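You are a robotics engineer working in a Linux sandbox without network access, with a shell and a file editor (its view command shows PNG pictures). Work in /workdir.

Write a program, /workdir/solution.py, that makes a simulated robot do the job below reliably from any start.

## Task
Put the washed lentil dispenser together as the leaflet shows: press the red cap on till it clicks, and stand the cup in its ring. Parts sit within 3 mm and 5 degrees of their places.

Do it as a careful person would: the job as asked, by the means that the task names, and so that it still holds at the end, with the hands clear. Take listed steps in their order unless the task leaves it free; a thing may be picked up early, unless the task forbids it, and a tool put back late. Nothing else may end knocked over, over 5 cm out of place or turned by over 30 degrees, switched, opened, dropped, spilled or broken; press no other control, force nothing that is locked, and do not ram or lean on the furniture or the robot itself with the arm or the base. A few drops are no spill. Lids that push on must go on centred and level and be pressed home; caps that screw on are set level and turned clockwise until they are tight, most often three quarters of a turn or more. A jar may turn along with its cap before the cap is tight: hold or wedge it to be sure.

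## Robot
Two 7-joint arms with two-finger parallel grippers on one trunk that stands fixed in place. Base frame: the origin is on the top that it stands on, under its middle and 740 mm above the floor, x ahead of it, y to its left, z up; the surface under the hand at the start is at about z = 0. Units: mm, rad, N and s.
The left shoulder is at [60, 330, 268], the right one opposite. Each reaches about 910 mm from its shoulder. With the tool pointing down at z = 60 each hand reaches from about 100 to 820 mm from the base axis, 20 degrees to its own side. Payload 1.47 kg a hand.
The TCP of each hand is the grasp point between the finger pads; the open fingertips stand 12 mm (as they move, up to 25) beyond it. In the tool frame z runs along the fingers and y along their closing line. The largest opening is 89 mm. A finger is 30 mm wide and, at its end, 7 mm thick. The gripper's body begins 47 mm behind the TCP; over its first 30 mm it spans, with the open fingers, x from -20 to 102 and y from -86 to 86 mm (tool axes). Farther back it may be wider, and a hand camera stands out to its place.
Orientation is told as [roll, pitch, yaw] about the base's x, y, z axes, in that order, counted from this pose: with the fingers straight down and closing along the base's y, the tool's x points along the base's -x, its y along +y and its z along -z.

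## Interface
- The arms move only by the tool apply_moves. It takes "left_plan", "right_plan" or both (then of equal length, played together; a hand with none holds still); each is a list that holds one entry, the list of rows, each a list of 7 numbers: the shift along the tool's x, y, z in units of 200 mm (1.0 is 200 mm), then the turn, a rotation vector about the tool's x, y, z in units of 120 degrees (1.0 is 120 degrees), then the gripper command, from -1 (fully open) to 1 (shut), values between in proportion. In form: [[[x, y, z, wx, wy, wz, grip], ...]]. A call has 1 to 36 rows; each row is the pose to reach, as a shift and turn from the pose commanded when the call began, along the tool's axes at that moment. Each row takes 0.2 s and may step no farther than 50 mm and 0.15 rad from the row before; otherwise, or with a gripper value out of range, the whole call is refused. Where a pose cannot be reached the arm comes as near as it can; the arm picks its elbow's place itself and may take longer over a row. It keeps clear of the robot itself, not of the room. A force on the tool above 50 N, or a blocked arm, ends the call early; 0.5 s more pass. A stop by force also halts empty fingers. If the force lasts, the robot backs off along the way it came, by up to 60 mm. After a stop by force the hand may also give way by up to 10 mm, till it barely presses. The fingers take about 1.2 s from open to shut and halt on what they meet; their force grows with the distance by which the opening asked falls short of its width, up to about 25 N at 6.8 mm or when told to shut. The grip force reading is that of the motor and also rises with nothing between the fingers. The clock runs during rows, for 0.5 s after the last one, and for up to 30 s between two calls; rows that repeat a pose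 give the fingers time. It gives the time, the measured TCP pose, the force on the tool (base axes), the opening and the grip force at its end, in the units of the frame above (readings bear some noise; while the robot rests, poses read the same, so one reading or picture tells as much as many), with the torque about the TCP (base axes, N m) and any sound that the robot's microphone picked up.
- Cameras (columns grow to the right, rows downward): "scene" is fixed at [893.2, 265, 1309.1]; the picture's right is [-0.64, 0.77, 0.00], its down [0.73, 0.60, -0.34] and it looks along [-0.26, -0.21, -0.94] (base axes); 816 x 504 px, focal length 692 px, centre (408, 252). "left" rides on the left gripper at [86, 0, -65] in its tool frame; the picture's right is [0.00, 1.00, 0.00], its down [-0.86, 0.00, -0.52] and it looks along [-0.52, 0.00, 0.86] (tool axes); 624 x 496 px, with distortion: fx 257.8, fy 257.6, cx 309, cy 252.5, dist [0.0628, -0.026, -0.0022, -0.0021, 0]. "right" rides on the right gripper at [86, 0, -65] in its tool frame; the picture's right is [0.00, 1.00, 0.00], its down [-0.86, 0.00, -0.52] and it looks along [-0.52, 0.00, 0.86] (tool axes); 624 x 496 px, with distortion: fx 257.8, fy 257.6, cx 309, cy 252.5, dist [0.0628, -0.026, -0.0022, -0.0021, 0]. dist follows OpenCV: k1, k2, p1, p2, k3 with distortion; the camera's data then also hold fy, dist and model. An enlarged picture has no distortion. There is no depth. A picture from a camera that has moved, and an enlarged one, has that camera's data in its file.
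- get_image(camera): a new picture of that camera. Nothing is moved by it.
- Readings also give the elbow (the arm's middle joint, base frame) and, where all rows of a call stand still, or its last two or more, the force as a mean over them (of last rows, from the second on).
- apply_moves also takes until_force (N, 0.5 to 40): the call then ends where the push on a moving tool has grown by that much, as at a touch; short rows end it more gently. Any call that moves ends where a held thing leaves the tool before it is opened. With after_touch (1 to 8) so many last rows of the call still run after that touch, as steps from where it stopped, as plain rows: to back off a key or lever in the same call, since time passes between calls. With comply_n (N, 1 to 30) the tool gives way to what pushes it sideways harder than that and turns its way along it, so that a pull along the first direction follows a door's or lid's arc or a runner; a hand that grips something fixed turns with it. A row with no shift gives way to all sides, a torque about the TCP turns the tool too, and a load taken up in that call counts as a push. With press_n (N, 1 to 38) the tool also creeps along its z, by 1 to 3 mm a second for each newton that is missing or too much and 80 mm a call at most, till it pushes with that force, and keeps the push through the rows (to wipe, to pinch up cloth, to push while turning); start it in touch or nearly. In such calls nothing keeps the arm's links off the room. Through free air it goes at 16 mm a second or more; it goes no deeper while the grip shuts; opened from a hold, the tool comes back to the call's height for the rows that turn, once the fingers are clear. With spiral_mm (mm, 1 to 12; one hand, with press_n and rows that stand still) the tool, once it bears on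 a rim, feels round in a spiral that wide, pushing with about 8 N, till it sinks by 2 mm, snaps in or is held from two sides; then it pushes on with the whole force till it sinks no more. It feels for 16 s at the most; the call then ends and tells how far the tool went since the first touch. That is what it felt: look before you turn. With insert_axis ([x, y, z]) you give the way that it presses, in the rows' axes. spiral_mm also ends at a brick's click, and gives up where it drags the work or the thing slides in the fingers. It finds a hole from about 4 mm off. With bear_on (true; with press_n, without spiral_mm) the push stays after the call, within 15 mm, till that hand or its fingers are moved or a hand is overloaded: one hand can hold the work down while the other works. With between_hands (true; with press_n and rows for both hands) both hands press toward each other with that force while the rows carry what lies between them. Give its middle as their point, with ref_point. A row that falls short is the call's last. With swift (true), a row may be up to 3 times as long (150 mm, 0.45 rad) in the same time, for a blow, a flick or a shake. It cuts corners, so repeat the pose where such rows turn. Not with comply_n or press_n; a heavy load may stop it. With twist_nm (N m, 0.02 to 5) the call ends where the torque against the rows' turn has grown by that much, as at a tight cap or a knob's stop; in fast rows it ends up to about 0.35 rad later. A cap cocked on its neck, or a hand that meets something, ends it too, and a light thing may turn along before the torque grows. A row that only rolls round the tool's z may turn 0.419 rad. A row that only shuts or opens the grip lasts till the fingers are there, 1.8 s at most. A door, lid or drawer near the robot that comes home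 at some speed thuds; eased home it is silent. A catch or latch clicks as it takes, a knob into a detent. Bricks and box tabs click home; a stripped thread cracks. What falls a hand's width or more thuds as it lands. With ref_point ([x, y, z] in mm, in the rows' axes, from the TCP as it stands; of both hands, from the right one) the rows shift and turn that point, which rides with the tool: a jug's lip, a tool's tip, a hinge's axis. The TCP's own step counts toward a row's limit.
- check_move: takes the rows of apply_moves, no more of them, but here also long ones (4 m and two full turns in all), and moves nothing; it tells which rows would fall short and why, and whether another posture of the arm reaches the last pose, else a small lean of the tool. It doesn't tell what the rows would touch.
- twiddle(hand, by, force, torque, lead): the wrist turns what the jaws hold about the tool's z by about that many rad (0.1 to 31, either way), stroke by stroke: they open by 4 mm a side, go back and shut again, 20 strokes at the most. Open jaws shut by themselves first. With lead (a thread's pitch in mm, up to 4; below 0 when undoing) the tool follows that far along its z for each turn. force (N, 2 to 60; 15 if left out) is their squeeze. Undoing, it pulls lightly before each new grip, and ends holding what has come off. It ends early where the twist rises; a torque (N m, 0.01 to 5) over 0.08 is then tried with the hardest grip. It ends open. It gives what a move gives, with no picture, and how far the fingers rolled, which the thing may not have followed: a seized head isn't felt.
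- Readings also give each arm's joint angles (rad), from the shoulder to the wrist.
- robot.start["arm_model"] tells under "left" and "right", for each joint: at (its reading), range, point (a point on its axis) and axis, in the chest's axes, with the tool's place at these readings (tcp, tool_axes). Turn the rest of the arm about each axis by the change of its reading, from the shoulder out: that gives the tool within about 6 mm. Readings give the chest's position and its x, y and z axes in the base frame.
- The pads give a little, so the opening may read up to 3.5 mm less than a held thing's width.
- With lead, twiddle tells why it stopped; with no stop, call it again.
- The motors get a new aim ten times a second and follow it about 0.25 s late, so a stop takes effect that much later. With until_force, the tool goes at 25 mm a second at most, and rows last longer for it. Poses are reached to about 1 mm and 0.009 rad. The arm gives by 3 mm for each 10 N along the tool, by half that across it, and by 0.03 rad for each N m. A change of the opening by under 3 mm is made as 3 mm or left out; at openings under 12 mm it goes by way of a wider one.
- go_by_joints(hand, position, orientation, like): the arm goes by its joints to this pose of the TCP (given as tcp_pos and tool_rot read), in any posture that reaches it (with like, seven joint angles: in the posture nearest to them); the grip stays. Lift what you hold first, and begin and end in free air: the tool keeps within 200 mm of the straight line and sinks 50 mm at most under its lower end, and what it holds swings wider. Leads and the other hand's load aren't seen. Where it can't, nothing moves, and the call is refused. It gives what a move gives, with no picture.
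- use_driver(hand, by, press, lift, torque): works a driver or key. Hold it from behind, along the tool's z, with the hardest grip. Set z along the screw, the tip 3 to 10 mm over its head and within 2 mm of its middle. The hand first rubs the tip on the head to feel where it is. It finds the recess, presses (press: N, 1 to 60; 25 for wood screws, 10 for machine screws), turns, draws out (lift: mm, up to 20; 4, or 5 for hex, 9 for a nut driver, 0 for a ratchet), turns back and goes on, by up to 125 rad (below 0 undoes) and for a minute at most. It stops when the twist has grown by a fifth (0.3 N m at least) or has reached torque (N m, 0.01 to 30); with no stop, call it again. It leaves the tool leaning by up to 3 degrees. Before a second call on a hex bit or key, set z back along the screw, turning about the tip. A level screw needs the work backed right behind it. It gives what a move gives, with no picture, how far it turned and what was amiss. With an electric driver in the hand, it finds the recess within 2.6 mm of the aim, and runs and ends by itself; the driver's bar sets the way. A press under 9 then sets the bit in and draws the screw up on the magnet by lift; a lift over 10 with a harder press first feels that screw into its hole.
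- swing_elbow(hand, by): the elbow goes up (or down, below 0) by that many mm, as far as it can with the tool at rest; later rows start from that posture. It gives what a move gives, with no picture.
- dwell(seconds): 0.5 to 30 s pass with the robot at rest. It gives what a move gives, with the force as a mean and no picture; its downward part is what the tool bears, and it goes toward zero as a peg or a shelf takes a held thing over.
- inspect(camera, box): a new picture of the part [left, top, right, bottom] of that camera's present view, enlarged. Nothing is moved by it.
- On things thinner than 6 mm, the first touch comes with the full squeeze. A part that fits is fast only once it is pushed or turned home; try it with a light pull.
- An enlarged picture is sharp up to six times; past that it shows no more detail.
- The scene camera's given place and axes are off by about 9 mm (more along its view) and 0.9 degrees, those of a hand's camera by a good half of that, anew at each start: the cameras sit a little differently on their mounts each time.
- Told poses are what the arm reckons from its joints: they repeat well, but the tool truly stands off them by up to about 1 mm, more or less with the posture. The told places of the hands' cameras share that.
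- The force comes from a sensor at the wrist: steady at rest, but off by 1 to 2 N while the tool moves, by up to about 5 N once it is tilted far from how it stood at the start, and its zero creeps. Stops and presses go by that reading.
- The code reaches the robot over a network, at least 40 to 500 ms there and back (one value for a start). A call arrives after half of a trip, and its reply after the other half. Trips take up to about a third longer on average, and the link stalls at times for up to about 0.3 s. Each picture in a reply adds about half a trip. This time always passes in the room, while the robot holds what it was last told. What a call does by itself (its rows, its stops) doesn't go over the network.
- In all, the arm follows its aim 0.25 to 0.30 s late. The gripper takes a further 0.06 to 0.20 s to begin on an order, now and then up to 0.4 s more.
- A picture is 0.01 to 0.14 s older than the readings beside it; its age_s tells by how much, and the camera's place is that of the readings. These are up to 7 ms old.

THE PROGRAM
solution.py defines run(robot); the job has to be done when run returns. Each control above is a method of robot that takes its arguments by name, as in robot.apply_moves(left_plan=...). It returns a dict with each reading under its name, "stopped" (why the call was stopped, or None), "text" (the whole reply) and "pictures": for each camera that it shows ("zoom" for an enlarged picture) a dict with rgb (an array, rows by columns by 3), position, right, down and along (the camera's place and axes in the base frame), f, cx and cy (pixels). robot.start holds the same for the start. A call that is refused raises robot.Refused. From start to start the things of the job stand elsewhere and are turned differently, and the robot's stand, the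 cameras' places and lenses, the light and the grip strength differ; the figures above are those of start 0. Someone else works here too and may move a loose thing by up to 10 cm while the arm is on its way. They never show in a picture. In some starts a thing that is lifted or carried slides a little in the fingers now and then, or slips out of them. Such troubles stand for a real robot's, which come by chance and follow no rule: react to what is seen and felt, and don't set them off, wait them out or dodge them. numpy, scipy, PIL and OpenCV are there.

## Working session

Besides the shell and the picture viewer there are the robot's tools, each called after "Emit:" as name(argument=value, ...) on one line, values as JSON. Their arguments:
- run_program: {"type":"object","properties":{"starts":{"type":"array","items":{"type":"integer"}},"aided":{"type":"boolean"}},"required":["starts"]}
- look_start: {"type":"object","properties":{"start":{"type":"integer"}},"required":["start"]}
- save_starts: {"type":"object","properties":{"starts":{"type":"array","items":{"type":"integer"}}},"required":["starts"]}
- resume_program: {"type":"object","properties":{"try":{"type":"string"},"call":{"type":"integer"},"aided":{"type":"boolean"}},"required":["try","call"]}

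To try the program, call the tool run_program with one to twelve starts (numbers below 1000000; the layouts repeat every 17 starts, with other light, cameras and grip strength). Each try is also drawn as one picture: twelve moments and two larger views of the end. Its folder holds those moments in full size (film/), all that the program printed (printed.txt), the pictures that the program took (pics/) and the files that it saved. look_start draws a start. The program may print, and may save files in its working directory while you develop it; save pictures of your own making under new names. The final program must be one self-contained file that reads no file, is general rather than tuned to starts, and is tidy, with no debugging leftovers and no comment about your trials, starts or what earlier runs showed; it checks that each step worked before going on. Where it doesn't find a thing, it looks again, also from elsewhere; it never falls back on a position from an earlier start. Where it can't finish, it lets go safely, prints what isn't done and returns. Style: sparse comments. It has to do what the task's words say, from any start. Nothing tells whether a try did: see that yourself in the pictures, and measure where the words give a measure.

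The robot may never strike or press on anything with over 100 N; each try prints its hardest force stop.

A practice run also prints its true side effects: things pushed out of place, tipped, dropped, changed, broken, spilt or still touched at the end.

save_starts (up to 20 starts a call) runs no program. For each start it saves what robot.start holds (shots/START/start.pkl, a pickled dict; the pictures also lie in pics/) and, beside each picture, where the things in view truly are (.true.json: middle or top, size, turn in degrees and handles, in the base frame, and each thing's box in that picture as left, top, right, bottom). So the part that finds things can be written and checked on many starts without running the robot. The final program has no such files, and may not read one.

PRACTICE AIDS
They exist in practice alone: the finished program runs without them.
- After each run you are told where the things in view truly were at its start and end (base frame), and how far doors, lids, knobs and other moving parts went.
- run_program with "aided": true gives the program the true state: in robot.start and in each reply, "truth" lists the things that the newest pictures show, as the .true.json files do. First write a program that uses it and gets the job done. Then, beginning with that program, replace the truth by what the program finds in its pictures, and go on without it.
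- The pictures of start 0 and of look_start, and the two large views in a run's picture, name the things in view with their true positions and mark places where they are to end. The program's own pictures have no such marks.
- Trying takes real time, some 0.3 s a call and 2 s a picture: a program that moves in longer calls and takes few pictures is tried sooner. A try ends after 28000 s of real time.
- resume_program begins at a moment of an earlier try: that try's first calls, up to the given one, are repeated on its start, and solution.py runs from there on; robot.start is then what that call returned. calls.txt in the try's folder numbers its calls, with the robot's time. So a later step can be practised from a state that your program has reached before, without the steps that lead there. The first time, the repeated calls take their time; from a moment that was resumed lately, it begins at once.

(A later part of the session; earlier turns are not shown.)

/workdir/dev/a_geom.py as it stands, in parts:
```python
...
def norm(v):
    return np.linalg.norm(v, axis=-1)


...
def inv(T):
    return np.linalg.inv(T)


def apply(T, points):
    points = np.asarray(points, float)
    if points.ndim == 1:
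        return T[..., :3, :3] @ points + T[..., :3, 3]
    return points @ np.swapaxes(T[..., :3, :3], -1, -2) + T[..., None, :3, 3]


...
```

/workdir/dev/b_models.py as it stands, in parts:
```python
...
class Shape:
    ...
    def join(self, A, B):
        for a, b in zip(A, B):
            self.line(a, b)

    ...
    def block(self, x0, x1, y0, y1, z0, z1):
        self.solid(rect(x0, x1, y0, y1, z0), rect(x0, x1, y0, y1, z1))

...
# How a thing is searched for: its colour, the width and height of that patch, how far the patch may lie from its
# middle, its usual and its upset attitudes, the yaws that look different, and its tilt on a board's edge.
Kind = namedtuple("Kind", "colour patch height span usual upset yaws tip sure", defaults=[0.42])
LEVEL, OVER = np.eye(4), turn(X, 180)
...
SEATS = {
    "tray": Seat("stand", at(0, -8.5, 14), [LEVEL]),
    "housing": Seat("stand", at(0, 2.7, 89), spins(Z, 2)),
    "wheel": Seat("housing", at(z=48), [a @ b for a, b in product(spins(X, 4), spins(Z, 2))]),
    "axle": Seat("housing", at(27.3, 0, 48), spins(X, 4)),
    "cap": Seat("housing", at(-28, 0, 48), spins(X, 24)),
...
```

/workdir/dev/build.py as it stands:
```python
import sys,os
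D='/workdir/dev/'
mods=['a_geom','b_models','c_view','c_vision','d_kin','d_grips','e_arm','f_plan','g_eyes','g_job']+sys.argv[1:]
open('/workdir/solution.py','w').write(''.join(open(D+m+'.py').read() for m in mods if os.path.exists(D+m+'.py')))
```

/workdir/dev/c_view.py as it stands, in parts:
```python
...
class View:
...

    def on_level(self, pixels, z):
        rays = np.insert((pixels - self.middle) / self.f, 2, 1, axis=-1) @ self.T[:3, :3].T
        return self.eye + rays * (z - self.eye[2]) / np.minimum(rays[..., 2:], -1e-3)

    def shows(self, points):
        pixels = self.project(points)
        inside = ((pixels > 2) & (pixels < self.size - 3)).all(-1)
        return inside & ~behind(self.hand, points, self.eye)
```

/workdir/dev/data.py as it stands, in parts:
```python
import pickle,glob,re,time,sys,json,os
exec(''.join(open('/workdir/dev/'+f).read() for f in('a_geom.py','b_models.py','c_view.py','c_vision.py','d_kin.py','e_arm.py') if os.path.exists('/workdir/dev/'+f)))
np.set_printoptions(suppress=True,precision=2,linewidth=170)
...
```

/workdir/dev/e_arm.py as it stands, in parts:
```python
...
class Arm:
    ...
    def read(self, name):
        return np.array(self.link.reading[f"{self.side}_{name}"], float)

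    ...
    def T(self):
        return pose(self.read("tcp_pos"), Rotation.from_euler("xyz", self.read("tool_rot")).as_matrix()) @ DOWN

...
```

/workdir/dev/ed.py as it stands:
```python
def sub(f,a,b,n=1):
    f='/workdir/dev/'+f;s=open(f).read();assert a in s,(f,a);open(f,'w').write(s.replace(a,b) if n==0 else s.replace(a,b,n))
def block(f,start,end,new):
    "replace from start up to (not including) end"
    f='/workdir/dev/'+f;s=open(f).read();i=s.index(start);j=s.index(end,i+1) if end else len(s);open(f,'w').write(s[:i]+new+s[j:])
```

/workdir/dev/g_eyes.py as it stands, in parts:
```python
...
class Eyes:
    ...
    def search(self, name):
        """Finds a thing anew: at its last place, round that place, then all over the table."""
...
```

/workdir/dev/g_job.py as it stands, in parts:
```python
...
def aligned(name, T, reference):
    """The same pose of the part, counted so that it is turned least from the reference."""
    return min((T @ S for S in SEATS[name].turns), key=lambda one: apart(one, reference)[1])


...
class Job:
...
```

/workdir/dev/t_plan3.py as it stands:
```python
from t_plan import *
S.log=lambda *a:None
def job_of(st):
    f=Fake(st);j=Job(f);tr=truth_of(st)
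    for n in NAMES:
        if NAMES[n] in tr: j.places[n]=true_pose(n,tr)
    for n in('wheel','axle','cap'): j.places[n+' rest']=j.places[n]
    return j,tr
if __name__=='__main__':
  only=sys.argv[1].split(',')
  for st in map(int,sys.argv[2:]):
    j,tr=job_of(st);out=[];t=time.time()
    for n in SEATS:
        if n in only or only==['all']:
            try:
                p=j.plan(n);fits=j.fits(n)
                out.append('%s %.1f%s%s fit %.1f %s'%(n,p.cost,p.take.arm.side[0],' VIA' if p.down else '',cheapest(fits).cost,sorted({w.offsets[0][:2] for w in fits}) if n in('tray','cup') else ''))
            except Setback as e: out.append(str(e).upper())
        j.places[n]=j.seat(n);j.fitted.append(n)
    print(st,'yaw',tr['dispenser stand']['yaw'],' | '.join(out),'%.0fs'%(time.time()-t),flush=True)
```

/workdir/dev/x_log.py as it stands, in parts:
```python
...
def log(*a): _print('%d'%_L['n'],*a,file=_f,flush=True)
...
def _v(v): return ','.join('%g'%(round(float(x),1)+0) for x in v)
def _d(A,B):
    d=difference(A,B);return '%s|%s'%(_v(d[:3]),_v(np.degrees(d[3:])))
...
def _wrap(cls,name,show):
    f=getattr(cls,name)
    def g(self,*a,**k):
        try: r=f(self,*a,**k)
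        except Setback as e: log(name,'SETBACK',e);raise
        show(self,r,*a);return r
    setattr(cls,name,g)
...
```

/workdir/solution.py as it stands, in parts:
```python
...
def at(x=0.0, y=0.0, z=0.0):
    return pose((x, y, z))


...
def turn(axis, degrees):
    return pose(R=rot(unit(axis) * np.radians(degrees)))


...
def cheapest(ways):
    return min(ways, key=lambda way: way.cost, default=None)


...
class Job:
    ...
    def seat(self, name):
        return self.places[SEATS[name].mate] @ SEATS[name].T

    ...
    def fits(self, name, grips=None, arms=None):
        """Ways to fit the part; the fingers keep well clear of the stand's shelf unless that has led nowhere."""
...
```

```bash
cd /workdir/dev; cat > _e.py <<'EOF'
from ed import *
block('c_view.py','    def on_level(','    def shows(','')
sub('b_models.py','''# middle, its usual and its upset attitudes, the yaws that look different, and its tilt on a board's edge.''','''# middle, its usual and its upset attitudes, the yaws that look different, its tilt on a board's edge, and the
# match quality that leaves no doubt.''')
EOF
python _e.py; python build.py; python t_unused.py | grep -v "name _"
cat > t_yaw.py <<'EOF'
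from t_plan3 import *
for x,y in ((400,-30),(450,40),(450,-70),(500,0),(545,-40)):
  for yaw in (-125,-110,-95,-80,-65,-50,130,150):
    j,tr=job_of(5);out=[];t=time.time()
    j.places['stand']=at(x,y)@turn(Z,yaw)
    for n in SEATS: j.places.pop(n,None)
    for n in SEATS:
        if n in('tray','axle','cap','cup'):
            f=cheapest(j.fits(n))
            if not f:
                j.goes[len(j.fitted)]=9;f=cheapest(j.fits(n));out.append('%s %s'%(n.upper(),'NONE' if not f else 'late %.1f'%f.cost))
            else: out.append('%s %.1f'%(n,f.cost))
        j.places[n]=j.seat(n);j.fitted.append(n)
    print(x,y,yaw,' | '.join(out),'%.0fs'%(time.time()-t),flush=True)
EOF
export OMP_NUM_THREADS=1 OPENBLAS_NUM_THREADS=1; nohup python t_yaw.py > /tmp/t_yaw.txt 2>&1 &
sleep 45; cat /tmp/t_yaw.txt; cp /workdir/solution.py /workdir/dev/final_v1.txt; md5sum /workdir/solution.py
```

```text
400 -30 -125 tray 1.7 | axle 0.5 | cap 1.6 | CUP NONE 43s
e710ce99747865bb71b706a11c3b1a0c  /workdir/solution.py
```

Emit:
run_program(starts=[102,103,105,106,107,108,109,110,111])

```text
start 102: the program ran to its end; ended at 1616 s after 1282 calls; force stops 0; side effects: none; picture: runs/049_start102/film.png
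truly, at the start (base frame, mm): dispenser stand middle [485.0, -23.0, 52.0], turned 115.0 degrees; drip tray middle [606.0, -351.0, 20.0], turned -104.0 degrees; wheel housing middle [454.0, 195.0, 49.0], turned 87.0 degrees; paddle wheel middle [460.0, 295.0, 39.0], turned -3.0 degrees; knob axle middle [543.0, 268.0, 28.0], turned 88.0 degrees; lentil hopper middle [373.0, -331.0, 54.0], turned -80.0 degrees; stone sieve middle [394.0, -217.0, 20.0], turned -84.0 degrees; hopper lid middle [586.0, -237.0, 24.0], turned 89.0 degrees; portion cup middle [655.0, 170.0, 34.0], turned -6.0 degrees; axle cap middle [582.0, 179.0, 20.0], turned 177.0 degrees; dispenser leaflet middle [194.0, 27.0, 133.0], turned 82.0 degrees; wheel board middle [528.0, 271.0, 20.0], turned 87.0 degrees; hopper board middle [525.0, -306.0, 5.0], turned 89.0 degrees
truly, at the end (base frame, mm): dispenser stand middle [485.0, -23.0, 52.0], turned 115.0 degrees; drip tray middle [493.0, -20.0, 25.0], turned 115.0 degrees; wheel housing middle [482.0, -25.0, 129.0], turned -65.0 degrees; paddle wheel middle [481.0, -25.0, 137.0], turned 24.0 degrees; knob axle middle [479.0, -19.0, 136.0], turned 24.0 degrees; lentil hopper middle [482.0, -25.0, 205.0], turned -65.0 degrees; stone sieve middle [482.0, -26.0, 244.0], turned -66.0 degrees; hopper lid middle [481.0, -26.0, 263.0], turned 24.0 degrees; portion cup middle [505.0, -14.0, 43.0], turned 114.0 degrees; axle cap middle [497.0, -58.0, 136.0], turned 24.0 degrees; hopper board middle [525.0, -306.0, 5.0], turned 89.0 degrees; wheel board middle [527.0, 270.0, 20.0], turned 87.0 degrees; teal t-shirt middle [287.0, -604.0, 40.0], its own corners (two of the hem, then the upper outer ends) [[226.0, -630.0, 5.0], [277.0, -583.0, 5.0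], [393.0, -616.0, 5.0], [311.0, -644.0, 5.0]], the middle of its top edge [302.0, -623.0, 83.0], 17% lying open; clothes basket middle [305.0, -592.0, 45.0], turned 90.0 degrees
Setback: the tray has slid in the fingers.
Setback: the housing is not where it should be.
Setback: the right hand fell short: stopped in row 5 (right hand): the held thing left the tool; the commanded pose is now the measured one.
Setback: the lid is not home.
Setback: the lid does not go in.
Setback: the lid is not home.
Setback: the left arm was stopped: stopped (left hand): the held thing left the tool; the commanded pose is now the measured one.
Setback: the left hand fell short: stopped in row 2 (left hand): the force on the tool changed by as much as was asked; the commanded pose now lies on the row's line, as far along as the tool got.
Setback: the cup has slid in the fingers.
The dispenser is put together.

start 103: the program ran to its end; ended at 1059 s after 689 calls; force stops 0; side effects: none; picture: runs/049_start103/film.png
truly, at the start (base frame, mm): dispenser stand middle [453.0, 51.0, 52.0], turned -31.0 degrees; drip tray middle [607.0, -340.0, 20.0], turned 40.0 degrees; wheel housing middle [455.0, 240.0, 49.0], turned 90.0 degrees; paddle wheel middle [456.0, 340.0, 39.0], turned 0.0 degrees; knob axle middle [540.0, 318.0, 28.0], turned 93.0 degrees; lentil hopper middle [388.0, -339.0, 55.0], turned 18.0 degrees; stone sieve middle [631.0, -114.0, 20.0], turned 101.0 degrees; hopper lid middle [647.0, 83.0, 15.0], turned -140.0 degrees; portion cup middle [491.0, 500.0, 25.0], turned -15.0 degrees; axle cap middle [584.0, 231.0, 20.0], turned -179.0 degrees; wheel board middle [525.0, 320.0, 20.0], turned 90.0 degrees; dispenser leaflet middle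 [209.0, 18.0, 133.0], turned 85.0 degrees; hopper board middle [504.0, -231.0, 5.0], turned 97.0 degrees
truly, at the end (base frame, mm): dispenser stand middle [453.0, 51.0, 52.0], turned -31.0 degrees; drip tray middle [448.0, 43.0, 25.0], turned -31.0 degrees; wheel housing middle [453.0, 53.0, 129.0], turned 149.0 degrees; paddle wheel middle [453.0, 53.0, 137.0], turned -121.0 degrees; knob axle middle [457.0, 50.0, 136.0], turned -122.0 degrees; lentil hopper middle [454.0, 53.0, 205.0], turned -31.0 degrees; stone sieve middle [455.0, 53.0, 244.0], turned -31.0 degrees; hopper lid middle [455.0, 53.0, 263.0], turned 149.0 degrees; portion cup middle [442.0, 31.0, 43.0], turned -31.0 degrees; axle cap middle [421.0, 72.0, 136.0], turned -121.0 degrees; teal t-shirt middle [287.0, -554.0, 40.0], its own corners (two of the hem, then the upper outer ends) [[226.0, -580.0, 5.0], [277.0, -533.0, 5.0], [394.0, -566.0, 5.0], [311.0, -594.0, 5.0]], the middle of its top edge [303.0, -573.0, 83.0], 17% lying open; clothes basket middle [305.0, -542.0, 45.0], turned 90.0 degrees; wheel board middle [523.0, 320.0, 20.0], turned 91.0 degrees; hopper board middle [504.0, -231.0, 5.0], turned 97.0 degrees
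Setback: the cup is not where it should be.
The dispenser is put together.

start 105: the program ran to its end; ended at 909 s after 701 calls; force stops 0; side effects: none; picture: runs/049_start105/film.png
truly, at the start (base frame, mm): dispenser stand middle [515.0, -96.0, 52.0], turned -180.0 degrees; drip tray middle [607.0, -402.0, 20.0], turned -43.0 degrees; wheel housing middle [456.0, 132.0, 49.0], turned 88.0 degrees; paddle wheel middle [460.0, 231.0, 39.0], turned -2.0 degrees; knob axle middle [544.0, 206.0, 28.0], turned 90.0 degrees; lentil hopper middle [421.0, -444.0, 55.0], turned 167.0 degrees; stone sieve middle [402.0, -280.0, 20.0], turned -157.0 degrees; hopper lid middle [673.0, -218.0, 24.0], turned -102.0 degrees; portion cup middle [479.0, 386.0, 17.0], turned -167.0 degrees; axle cap middle [585.0, 118.0, 20.0], turned 178.0 degrees; wheel board middle [529.0, 209.0, 20.0], turned 88.0 degrees; dispenser leaflet middle [195.0, -35.0, 133.0], turned 87.0 degrees; hopper board middle [539.0, -356.0, 5.0], turned 92.0 degrees
truly, at the end (base frame, mm): dispenser stand middle [515.0, -96.0, 52.0], turned -180.0 degrees; drip tray middle [515.0, -87.0, 25.0], turned -179.0 degrees; wheel housing middle [515.0, -98.0, 129.0], turned -179.0 degrees; paddle wheel middle [515.0, -98.0, 137.0], turned 91.0 degrees; knob axle middle [510.0, -98.0, 136.0], turned 89.0 degrees; lentil hopper middle [516.0, -99.0, 205.0], turned -179.0 degrees; stone sieve middle [515.0, -99.0, 244.0], turned -179.0 degrees; hopper lid middle [514.0, -99.0, 263.0], turned 1.0 degrees; portion cup middle [515.0, -74.0, 43.0], turned -180.0 degrees; axle cap middle [552.0, -98.0, 136.0], turned 89.0 degrees; hopper board middle [539.0, -356.0, 5.0],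 turned 92.0 degrees; wheel board middle [525.0, 209.0, 20.0], turned 88.0 degrees
Setback: the cup has slid in the fingers.
The dispenser is put together.

start 106: the program ran to its end; ended at 996 s after 762 calls; force stops 0; side effects: none; picture: runs/049_start106/film.png
truly, at the start (base frame, mm): dispenser stand middle [548.0, -44.0, 52.0], turned 66.0 degrees; drip tray middle [555.0, -513.0, 19.0], turned -46.0 degrees; wheel housing middle [463.0, 149.0, 49.0], turned 89.0 degrees; paddle wheel middle [465.0, 249.0, 39.0], turned -1.0 degrees; knob axle middle [549.0, 225.0, 28.0], turned 92.0 degrees; lentil hopper middle [392.0, -452.0, 53.0], turned -76.0 degrees; stone sieve middle [428.0, -299.0, 20.0], turned -144.0 degrees; hopper lid middle [663.0, -252.0, 24.0], turned -87.0 degrees; portion cup middle [522.0, 352.0, 34.0], turned -109.0 degrees; axle cap middle [592.0, 138.0, 20.0], turned 180.0 degrees; dispenser leaflet middle [208.0, -33.0, 133.0], turned 93.0 degrees; wheel board middle [534.0, 228.0, 20.0], turned 89.0 degrees; hopper board middle [549.0, -373.0, 5.0], turned 90.0 degrees
truly, at the end (base frame, mm): dispenser stand middle [548.0, -44.0, 52.0], turned 66.0 degrees; drip tray middle [557.0, -49.0, 25.0], turned 66.0 degrees; wheel housing middle [546.0, -43.0, 129.0], turned 65.0 degrees; paddle wheel middle [546.0, -44.0, 137.0], turned -24.0 degrees; knob axle middle [548.0, -39.0, 136.0], turned -26.0 degrees; lentil hopper middle [546.0, -43.0, 205.0], turned -114.0 degrees; hopper lid middle [546.0, -43.0, 263.0], turned 66.0 degrees; portion cup middle [568.0, -52.0, 43.0], turned 66.0 degrees; axle cap middle [531.0, -78.0, 136.0], turned -25.0 degrees; hopper board middle [549.0, -373.0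, 5.0], turned 90.0 degrees; wheel board middle [533.0, 228.0, 20.0], turned 89.0 degrees
Setback: the cap has slid in the fingers.
The dispenser is put together.

start 107: the program ran to its end; ended at 1299 s after 833 calls; force stops 0; side effects: none; picture: runs/049_start107/film.png
truly, at the start (base frame, mm): dispenser stand middle [482.0, 11.0, 52.0], turned 87.0 degrees; drip tray middle [652.0, -218.0, 20.0], turned 18.0 degrees; wheel housing middle [448.0, 182.0, 49.0], turned 92.0 degrees; paddle wheel middle [445.0, 282.0, 39.0], turned 2.0 degrees; knob axle middle [530.0, 262.0, 28.0], turned 95.0 degrees; lentil hopper middle [373.0, -375.0, 53.0], turned 132.0 degrees; stone sieve middle [401.0, -143.0, 18.0], turned 149.0 degrees; hopper lid middle [654.0, -73.0, 15.0], turned -3.0 degrees; portion cup middle [456.0, 344.0, 34.0], turned 90.0 degrees; axle cap middle [578.0, 177.0, 20.0], turned -177.0 degrees; wheel board middle [515.0, 264.0, 20.0], turned 92.0 degrees; dispenser leaflet middle [183.0, -12.0, 133.0], turned 92.0 degrees; hopper board middle [528.0, -284.0, 5.0], turned 92.0 degrees
truly, at the end (base frame, mm): dispenser stand middle [482.0, 11.0, 52.0], turned 87.0 degrees; drip tray middle [491.0, 11.0, 25.0], turned 87.0 degrees; wheel housing middle [479.0, 11.0, 129.0], turned -94.0 degrees; paddle wheel middle [479.0, 11.0, 137.0], turned -4.0 degrees; knob axle middle [480.0, 16.0, 136.0], turned -5.0 degrees; lentil hopper middle [480.0, 12.0, 205.0], turned 86.0 degrees; stone sieve middle [480.0, 11.0, 244.0], turned -94.0 degrees; hopper lid middle [481.0, 11.0, 263.0], turned -94.0 degrees; portion cup middle [506.0, 10.0, 43.0], turned 87.0 degrees; axle cap middle [477.0, -26.0, 136.0],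 turned 178.0 degrees; wheel board middle [515.0, 264.0, 20.0], turned 92.0 degrees; hopper board middle [528.0, -284.0, 5.0], turned 92.0 degrees; teal t-shirt middle [287.0, -604.0, 40.0], its own corners (two of the hem, then the upper outer ends) [[226.0, -630.0, 5.0], [277.0, -583.0, 5.0], [393.0, -616.0, 5.0], [311.0, -644.0, 5.0]], the middle of its top edge [302.0, -623.0, 83.0], 17% lying open; clothes basket middle [305.0, -592.0, 45.0], turned 90.0 degrees
Setback: the tray has slid in the fingers.
Setback: the tray is not home.
Setback: the lid is not where it should be.
The dispenser is put together.

start 108: the program ran to its end; ended at 1151 s after 818 calls; force stops 0; side effects: none; picture: runs/049_start108/film.png
truly, at the start (base frame, mm): dispenser stand middle [392.0, -37.0, 52.0], turned -138.0 degrees; drip tray middle [596.0, -463.0, 19.0], turned 3.0 degrees; wheel housing middle [409.0, 183.0, 49.0], turned 88.0 degrees; paddle wheel middle [413.0, 283.0, 39.0], turned -2.0 degrees; knob axle middle [497.0, 257.0, 28.0], turned 90.0 degrees; lentil hopper middle [414.0, -398.0, 55.0], turned 91.0 degrees; stone sieve middle [389.0, -286.0, 20.0], turned -4.0 degrees; hopper lid middle [631.0, -258.0, 24.0], turned 83.0 degrees; portion cup middle [585.0, 312.0, 34.0], turned 83.0 degrees; axle cap middle [538.0, 169.0, 20.0], turned 179.0 degrees; wheel board middle [482.0, 260.0, 20.0], turned 88.0 degrees; dispenser leaflet middle [162.0, -26.0, 133.0], turned 91.0 degrees; hopper board middle [488.0, -323.0, 5.0], turned 91.0 degrees
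truly, at the end (base frame, mm): dispenser stand middle [392.0, -37.0, 52.0], turned -138.0 degrees; drip tray middle [386.0, -30.0, 25.0], turned -138.0 degrees; wheel housing middle [394.0, -38.0, 129.0], turned 42.0 degrees; paddle wheel middle [394.0, -38.0, 137.0], turned 132.0 degrees; knob axle middle [390.0, -42.0, 136.0], turned 131.0 degrees; lentil hopper middle [394.0, -37.0, 205.0], turned -138.0 degrees; stone sieve middle [394.0, -37.0, 244.0], turned 42.0 degrees; hopper lid middle [394.0, -38.0, 263.0], turned 131.0 degrees; portion cup middle [377.0, -20.0, 43.0], turned -137.0 degrees; axle cap middle [422.0, -13.0, 136.0], turned 132.0 degrees; hopper board middle [488.0, -323.0, 5.0], turned 91.0 degrees; wheel board middle [482.0, 260.0, 20.0], turned 88.0 degrees
Setback: the left hand fell short: stopped in row 6 (left hand): the held thing left the tool; the commanded pose is now the measured one.
Setback: the cup has slid in the fingers.
Setback: the cup has slid in the fingers.
The dispenser is put together.

start 109: the program ran to its end; ended at 1212 s after 742 calls; force stops 0; side effects: none; picture: runs/049_start109/film.png
truly, at the start (base frame, mm): dispenser stand middle [512.0, -74.0, 52.0], turned -143.0 degrees; drip tray middle [579.0, -462.0, 20.0], turned -94.0 degrees; wheel housing middle [445.0, 130.0, 49.0], turned 91.0 degrees; paddle wheel middle [445.0, 230.0, 39.0], turned 1.0 degrees; knob axle middle [529.0, 209.0, 28.0], turned 92.0 degrees; lentil hopper middle [445.0, -417.0, 55.0], turned 7.0 degrees; stone sieve middle [402.0, -270.0, 19.0], turned -46.0 degrees; hopper lid middle [619.0, -335.0, 24.0], turned 100.0 degrees; portion cup middle [669.0, 366.0, 22.0], turned 168.0 degrees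; axle cap middle [574.0, 123.0, 20.0], turned -179.0 degrees; dispenser leaflet middle [203.0, -44.0, 133.0], turned 90.0 degrees; wheel board middle [514.0, 211.0, 20.0], turned 91.0 degrees; hopper board middle [543.0, -366.0, 5.0], turned 89.0 degrees
truly, at the end (base frame, mm): dispenser stand middle [512.0, -74.0, 52.0], turned -143.0 degrees; drip tray middle [507.0, -67.0, 25.0], turned -142.0 degrees; wheel housing middle [514.0, -77.0, 129.0], turned -143.0 degrees; paddle wheel middle [514.0, -77.0, 137.0], turned 127.0 degrees; knob axle middle [509.0, -81.0, 136.0], turned 127.0 degrees; lentil hopper middle [514.0, -77.0, 205.0], turned -143.0 degrees; stone sieve middle [514.0, -76.0, 244.0], turned -143.0 degrees; hopper lid middle [514.0, -75.0, 263.0], turned 127.0 degrees; portion cup middle [499.0, -56.0, 43.0], turned -143.0 degrees; axle cap middle [543.0, -55.0, 136.0], turned -50.0 degrees; hopper board middle [543.0, -366.0, 5.0], turned 89.0 degrees; wheel board middle [512.0, 211.0, 20.0], turned 91.0 degrees
Setback: the right arm was stopped: stopped (right hand): the held thing left the tool; the commanded pose is now the measured one.
The dispenser is put together.

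start 110: the program ran to its end; ended at 1286 s after 871 calls; force stops 0; side effects: none; picture: runs/049_start110/film.png
truly, at the start (base frame, mm): dispenser stand middle [542.0, 36.0, 52.0], turned 42.0 degrees; drip tray middle [626.0, -439.0, 17.0], turned 48.0 degrees; wheel housing middle [466.0, 237.0, 49.0], turned 98.0 degrees; paddle wheel middle [452.0, 336.0, 39.0], turned 8.0 degrees; knob axle middle [539.0, 326.0, 28.0], turned 101.0 degrees; lentil hopper middle [369.0, -361.0, 52.0], turned 18.0 degrees; stone sieve middle [428.0, -210.0, 20.0], turned 50.0 degrees; hopper lid middle [648.0, -284.0, 24.0], turned 143.0 degrees; portion cup middle [698.0, 300.0, 25.0], turned -53.0 degrees; axle cap middle [595.0, 246.0, 20.0], turned -171.0 degrees; dispenser leaflet middle [185.0, -27.0, 133.0], turned 93.0 degrees; wheel board middle [523.0, 326.0, 20.0], turned 98.0 degrees; hopper board middle [525.0, -264.0, 5.0], turned 86.0 degrees
truly, at the end (base frame, mm): dispenser stand middle [542.0, 36.0, 52.0], turned 42.0 degrees; drip tray middle [547.0, 28.0, 25.0], turned 42.0 degrees; wheel housing middle [539.0, 37.0, 129.0], turned 42.0 degrees; paddle wheel middle [540.0, 38.0, 137.0], turned -48.0 degrees; knob axle middle [543.0, 41.0, 136.0], turned -49.0 degrees; lentil hopper middle [540.0, 37.0, 205.0], turned -138.0 degrees; stone sieve middle [541.0, 38.0, 244.0], turned 42.0 degrees; hopper lid middle [541.0, 38.0, 263.0], turned 42.0 degrees; portion cup middle [557.0, 17.0, 43.0], turned 42.0 degrees; axle cap middle [512.0, 12.0, 136.0], turned -48.0 degrees; teal t-shirt middle [287.0, -554.0, 40.0], its own corners (two of the hem, then the upper outer ends) [[226.0, -580.0, 5.0], [277.0, -533.0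, 5.0], [393.0, -566.0, 5.0], [311.0, -594.0, 5.0]], the middle of its top edge [302.0, -573.0, 83.0], 17% lying open; clothes basket middle [305.0, -542.0, 45.0], turned 90.0 degrees; wheel board middle [524.0, 326.0, 20.0], turned 98.0 degrees; hopper board middle [525.0, -264.0, 5.0], turned 86.0 degrees
Setback: the right hand fell short: stopped in row 5 (right hand): the held thing left the tool; the commanded pose is now the measured one.
The dispenser is put together.

start 111: the program ran to its end; ended at 1132 s after 783 calls; force stops 0; side effects: none; picture: runs/049_start111/film.png
truly, at the start (base frame, mm): dispenser stand middle [464.0, -79.0, 52.0], turned 97.0 degrees; drip tray middle [631.0, -357.0, 20.0], turned 19.0 degrees; wheel housing middle [464.0, 138.0, 49.0], turned 6.0 degrees; paddle wheel middle [448.0, 242.0, 39.0], turned 2.0 degrees; knob axle middle [534.0, 223.0, 28.0], turned 95.0 degrees; lentil hopper middle [596.0, -508.0, 51.0], turned 75.0 degrees; stone sieve middle [464.0, -357.0, 20.0], turned 119.0 degrees; hopper lid middle [652.0, -188.0, 23.0], turned 103.0 degrees; portion cup middle [658.0, 8.0, 25.0], turned -2.0 degrees; axle cap middle [582.0, 139.0, 20.0], turned -177.0 degrees; dispenser leaflet middle [193.0, -38.0, 133.0], turned 93.0 degrees; wheel board middle [518.0, 225.0, 20.0], turned 92.0 degrees; hopper board middle [539.0, -348.0, 5.0], turned 103.0 degrees
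truly, at the end (base frame, mm): dispenser stand middle [464.0, -79.0, 52.0], turned 97.0 degrees; drip tray middle [473.0, -77.0, 25.0], turned 97.0 degrees; wheel housing middle [462.0, -80.0, 129.0], turned 96.0 degrees; paddle wheel middle [462.0, -80.0, 137.0], turned 7.0 degrees; knob axle middle [461.0, -74.0, 136.0], turned 6.0 degrees; lentil hopper middle [462.0, -80.0, 205.0], turned 97.0 degrees; stone sieve middle [461.0, -79.0, 244.0], turned 97.0 degrees; hopper lid middle [461.0, -80.0, 263.0], turned 7.0 degrees; portion cup middle [486.0, -77.0, 43.0], turned 97.0 degrees; axle cap middle [467.0, -117.0, 136.0], turned 7.0 degrees; hopper board middle [539.0, -348.0, 5.0], turned 103.0 degrees; wheel board middle [514.0, 225.0, 20.0], turned 94.0 degrees
The dispenser is put together.
```

```bash
cd /workdir/dev; cat > chk.py <<'EOF'
"""usage: chk.py < lines 'start sx sy syaw | name x y z yaw | ...'"""
import sys,numpy as np
SEAT={'tray':((0,-8.6,25),360),'housing':((0,2.7,129),180),'wheel':((0,2.7,137),90),'axle':((5.1,2.7,136.5),90),'hopper':((0,2.7,205),180),'sieve':((0,2.7,244),180),'lid':((0,2.7,263),90),'cup':((0,-22,43),360),'cap':((-37,2.7,136.5),0)}
for line in sys.stdin:
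    if not line.strip(): continue
    head,*parts=line.split('|');st,sx,sy,syaw=map(float,head.split());a=np.radians(syaw)
    R=np.array([[np.cos(a),np.sin(a),0],[-np.sin(a),np.cos(a),0],[0,0,1]]);out=[];worst=0
    for n,p in zip(SEAT,parts):
        if not p.strip(): out.append(n+' -');continue
        x,y,z,yaw=map(float,p.split());c,per=SEAT[n]
        d=np.linalg.norm(R@(x-sx,y-sy,z)-c);t=(yaw-syaw+per/2)%per-per/2 if per else 0;worst=max(worst,d)
        out.append('%s %.1f/%d'%(n,d,abs(t)))
    print(int(st),'worst %.1f'%worst,' '.join(out))
EOF
python chk.py <<'EOF'
102 485 -23 115|493 -20 25 115|482 -25 129 -65|481 -25 137 24|479 -19 136 24|482 -25 205 -65|482 -26 244 -66|481 -26 263 24|505 -14 43 114|497 -58 136 24
103 453 51 -31|448 43 25 -31|453 53 129 149|453 53 137 -121|457 50 136 -122|454 53 205 -31|455 53 244 -31|455 53 263 149|442 31 43 -31|421 72 136 -121
105 515 -96 -180|515 -87 25 -179|515 -98 129 -179|515 -98 137 91|510 -98 136 89|516 -99 205 -179|515 -99 244 -179|514 -99 263 1|515 -74 43 -180|552 -98 136 89
106 548 -44 66|557 -49 25 66|546 -43 129 65|546 -44 137 -24|548 -39 136 -26|546 -43 205 -114||546 -43 263 66|568 -52 43 66|531 -78 136 -25
107 482 11 87|491 11 25 87|479 11 129 -94|479 11 137 -4|480 16 136 -5|480 12 205 86|480 11 244 -94|481 11 263 -94|506 10 43 87|477 -26 136 178
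108 392 -37 -138|386 -30 25 -138|394 -38 129 42|394 -38 137 132|390 -42 136 131|394 -37 205 -138|394 -37 244 42|394 -38 263 131|377 -20 43 -137|422 -13 136 132
109 512 -74 -143|507 -67 25 -142|514 -77 129 -143|514 -77 137 127|509 -81 136 127|514 -77 205 -143|514 -76 244 -143|514 -75 263 127|499 -56 43 -143|543 -55 136 -50
110 542 36 42|547 28 25 42|539 37 129 42|540 38 137 -48|543 41 136 -49|540 37 205 -138|541 38 244 42|541 38 263 42|557 17 43 42|512 12 136 -48
111 464 -79 97|473 -77 25 97|462 -80 129 96|462 -80 137 7|461 -74 136 6|462 -80 205 97|461 -79 244 97|461 -80 263 7|486 -77 43 97|467 -117 136 7
EOF
cat /tmp/t_yaw.txt
```

```text
102 worst 2.4 tray 0.7/0 housing 1.0/0 wheel 1.8/1 axle 1.6/1 hopper 1.0/0 sieve 1.9/1 lid 2.4/1 cup 0.3/1 cap 1.3/0
103 worst 2.0 tray 0.8/0 housing 1.4/0 wheel 1.4/0 axle 2.0/1 hopper 0.5/0 sieve 0.7/0 lid 0.7/0 cup 1.2/0 cap 1.8/0
105 worst 1.0 tray 0.4/1 housing 0.7/1 wheel 0.7/1 axle 0.9/1 hopper 1.0/1 sieve 0.3/1 lid 1.0/1 cup 0.0/0 cap 0.9/0
106 worst 1.9 tray 1.9/0 housing 0.5/1 wheel 1.2/0 axle 1.0/2 hopper 0.5/0 sieve - lid 0.5/0 cup 1.0/0 cap 1.5/0
107 worst 2.0 tray 0.6/0 housing 0.3/1 wheel 0.3/1 axle 0.7/2 hopper 1.1/1 sieve 0.7/1 lid 1.7/1 cup 2.0/0 cap 0.6/0
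108 worst 2.0 tray 0.7/0 housing 1.0/0 wheel 1.0/0 axle 0.7/1 hopper 2.0/0 sieve 2.0/0 lid 1.0/1 cup 0.7/1 cap 1.5/0
109 worst 1.9 tray 0.2/1 housing 0.9/0 wheel 0.9/0 axle 1.9/0 hopper 0.9/0 sieve 0.4/0 lid 1.2/0 cup 0.5/0 cap 1.2/0
110 worst 2.7 tray 1.8/0 housing 1.6/0 wheel 0.2/0 axle 1.2/1 hopper 1.0/0 sieve 0.8/0 lid 0.8/0 cup 2.7/0 cap 1.5/0
111 worst 1.6 tray 1.1/0 housing 1.0/1 wheel 1.0/0 axle 0.6/1 hopper 1.0/0 sieve 0.5/0 lid 0.7/0 cup 0.7/0 cap 1.6/0
400 -30 -125 tray 1.7 | axle 0.5 | cap 1.6 | CUP NONE 43s
400 -30 -110 tray 2.2 | axle 0.5 | cap 1.6 | CUP NONE 46s
400 -30 -95 tray 2.2 | axle 0.5 | cap 1.6 | CUP NONE 48s
400 -30 -80 tray 2.2 | axle 0.5 | cap 1.6 | CUP NONE 56s
400 -30 -65 tray 2.1 | axle 0.5 | cap 1.6 | CUP NONE 89s
400 -30 -50 tray 1.7 | axle 0.5 | cap 1.7 | CUP NONE 88s
400 -30 130 tray 0.4 | axle 0.5 | cap 1.6 | cup 1.6 51s
400 -30 150 tray 0.4 | axle 0.5 | cap 1.6 | cup 1.5 52s
450 40 -125 tray 0.7 | axle 0.5 | cap 1.6 | cup 1.6 56s
450 40 -110 tray 1.4 | axle 0.5 | cap 1.6 | cup 1.6 42s
450 40 -95 tray 1.4 | axle 0.5 | cap 1.6 | cup 1.5 52s
450 40 -80 tray 1.4 | axle 0.5 | cap 1.6 | cup 1.5 58s
450 40 -65 tray 1.2 | axle 0.5 | cap 1.6 | cup 1.5 119s
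450 40 -50 tray 0.7 | axle 0.5 | cap 1.7 | cup 1.6 107s
450 40 130 tray 0.4 | axle 0.5 | cap 1.6 | cup 1.6 47s
450 40 150 tray 0.4 | axle 0.5 | cap 1.6 | cup 1.6 59s
450 -70 -125 tray 0.9 | axle 0.5 | cap 1.6 | cup 1.6 42s
450 -70 -110 tray 1.4 | axle 0.5 | cap 1.6 | cup 1.5 42s
450 -70 -95 tray 1.4 | axle 0.5 | cap 1.6 | cup 1.6 69s
450 -70 -80 tray 1.4 | axle 0.5 | cap 1.6 | cup 1.6 66s
450 -70 -65 tray 1.4 | axle 0.5 | cap 1.6 | cup 1.6 65s
450 -70 -50 tray 0.8 | axle 0.5 | cap 1.7 | cup 2.4 59s
450 -70 130 tray 0.4 | axle 0.5 | cap 1.6 | cup 1.6 62s
450 -70 150 tray 0.4 | axle 0.5 | cap 1.6 | cup 1.5 52s
500 0 -125 tray 0.4 | axle 0.5 | cap 1.6 | cup 1.5 59s
500 0 -110 tray 0.4 | axle 0.5 | cap 1.6 | cup 1.5 51s
500 0 -95 tray 0.7 | axle 0.5 | cap 1.6 | cup 1.5 47s
500 0 -80 tray 0.7 | axle 0.5 | cap 1.6 | cup 1.5 56s
500 0 -65 tray 0.4 | axle 0.5 | cap 1.6 | cup 1.5 58s
500 0 -50 tray 0.4 | axle 0.5 | cap 1.7 | cup 1.5 40s
500 0 130 tray 0.4 | axle 0.5 | cap 1.6 | cup 1.6 49s
500 0 150 tray 0.4 | axle 0.5 | cap 1.6 | cup 1.5 71s
545 -40 -125 tray 0.4 | axle 0.5 | cap 1.6 | cup 1.5 70s
545 -40 -110 tray 0.4 | axle 0.5 | cap 1.6 | cup 1.5 69s
545 -40 -95 tray 0.4 | axle 0.5 | cap 1.6 | cup 1.6 45s
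```

View /workdir/runs/049_start106/film.png

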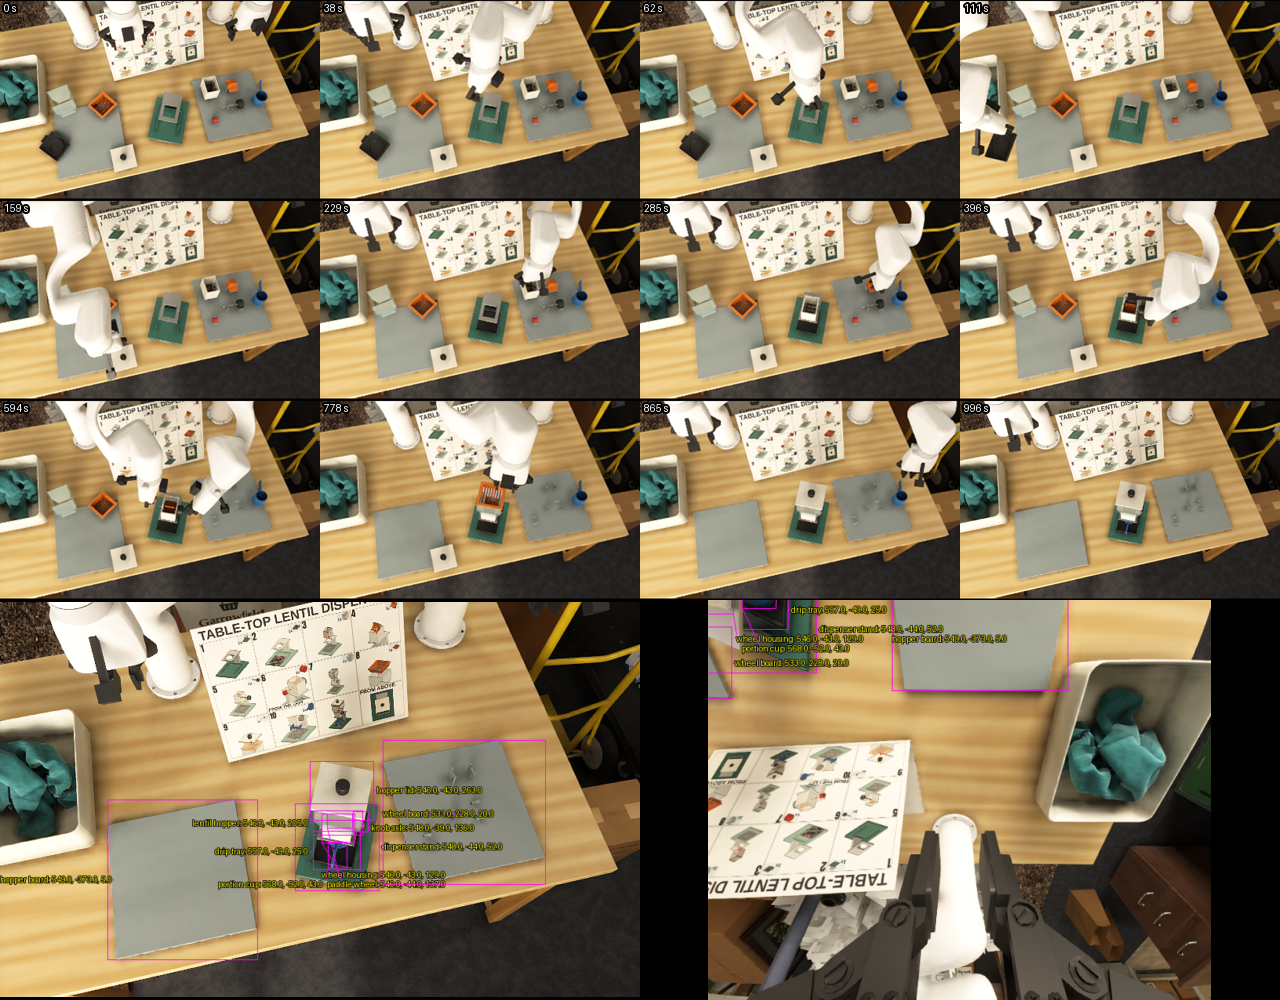

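```bash
cd /workdir/runs; head -5 049_start102/calls.txt; wc -l 049_start102/calls.txt; ls 049_start102/pics | wc -l; ls 049_start102/pics | tail -5; ls 049_start102/film
python - <<'EOF'
import glob,re,numpy as np
for n in ('lid','cup'):
    rows=[]
    for f in sorted(glob.glob('03[79]_*/log.txt')+glob.glob('04[048]_*/log.txt')):
        s=open(f).read()
        c=re.findall(r'confirm %s (\S+)\|(\S+) axis (\S+)'%n,s); t=re.search(r'TRUE.* %s (\S+)'%n,s)
        if c and t:
            ax=[np.hypot(*map(float,x[2].split(','))) for x in c]; tr=np.array(list(map(float,t.group(1).split(','))))
            rows.append((ax,np.hypot(*tr[:2])))
    print(n,len(rows))
    print(' '.join('%s>%.1f;'%('/'.join('%.1f'%a for a in ax),t) for ax,t in sorted(rows,key=lambda r:r[0][-1])))
EOF
```

```text
1 1.9 s apply_moves
2 3.6 s go_by_joints
3 5.3 s go_by_joints
4 7.0 s go_by_joints
5 9.2 s go_by_joints
1282 049_start102/calls.txt
556
981_zoom.png
987_zoom.json
987_zoom.png
992_zoom.json
992_zoom.png
00_0s.png
01_47s.png
02_101s.png
03_160s.png
04_250s.png
05_346s.png
06_553s.png
07_750s.png
08_922s.png
09_1135s.png
10_1326s.png
11_1616s.png
lid 34
0.2>0.5; 1.6/0.3>0.1; 0.5>1.1; 1.6/0.6>1.3; 2.4/0.7>1.0; 0.7>1.3; 3.5/0.7>0.9; 0.8>0.5; 2.4/0.8>1.2; 1.8/0.9>1.5; 1.9/0.9>0.7; 2.5/1.0>1.2; 1.0>2.3; 1.1>0.7; 1.1>1.0; 2.9/1.2>1.0; 1.2>0.5; 1.2>1.2; 1.9/1.2>1.5; 2.0/2.8/1.3>1.4; 1.3>1.0; 2.5/2.6/1.3>0.4; 1.4>1.0; 2.9/1.7/1.4>1.3; 1.4>1.5; 1.6>1.6; 2.2/1.6>0.5; 1.6>1.5; 1.6>2.1; 1.7>2.5; 2.5/1.8>2.2; 1.9>1.1; 2.2>1.7; 2.2>2.0;
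cup 33
1.5/0.1>0.6; 0.3>1.1; 0.5>1.3; 0.6>0.6; 0.6>0.1; 2.3/0.6>0.6; 1.9/2.1/0.6>1.5; 1.9/0.7>0.5; 0.7>0.8; 0.7>0.9; 2.0/0.7>0.6; 1.8/0.7>0.9; 0.7>0.6; 3.0/0.7>0.4; 0.8>0.1; 1.8/0.8>0.1; 1.9/0.8>1.0; 2.0/0.9>1.3; 2.5/0.9>2.0; 0.9>1.3; 2.2/0.9>0.2; 1.0>1.6; 2.7/1.0>1.9; 1.1>1.3; 2.3/1.1>0.6; 2.4/1.1>1.5; 1.2>0.6; 1.3>2.2; 1.3>1.1; 1.4>1.6; 2.8/1.4>1.5; 1.5>2.1; 1.5>1.2;
```

View /workdir/runs/049_start102/film.png

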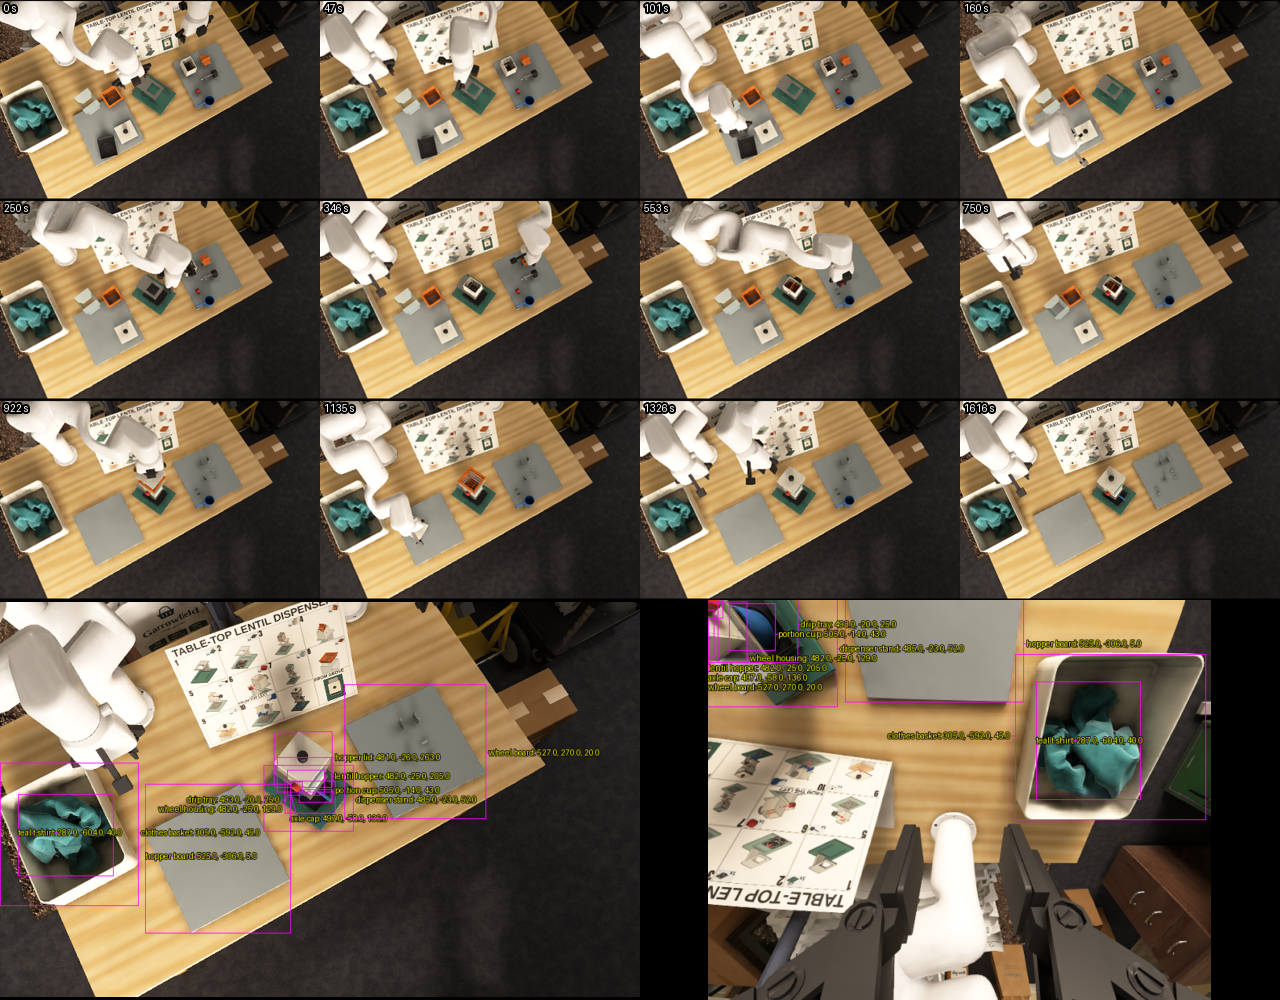

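```bash
cd /workdir/dev; pkill -f t_yaw.py; cat >> x_log.py <<'EOF'
_wrap(Job,'lower',lambda s,r,arm,seat:log('lower',arm.held,r,(inv(seat)@arm.T@arm.hold)[:3,3]))
_confirm=Job.confirm
def confirm(self,arm,name):
    try: return _confirm(self,arm,name)
    finally:
        if name in self.places: log('confirm',name,_d(LEVEL,inv(self.seat(name))@aligned(name,self.places[name],self.seat(name))),'axis',_v(apply(inv(self.seat('housing')),self.places[name][:3,3])[:2]) if 'housing' in self.places else '')
Job.confirm=confirm
_centre=Job.centre
def centre(self,name,goal):
    log('centre',name,_d(self.places[name],goal));return _centre(self,name,goal)
Job.centre=centre
EOF
python build.py x_log; rm -f resume.pkl
```

```text
(no output)
```

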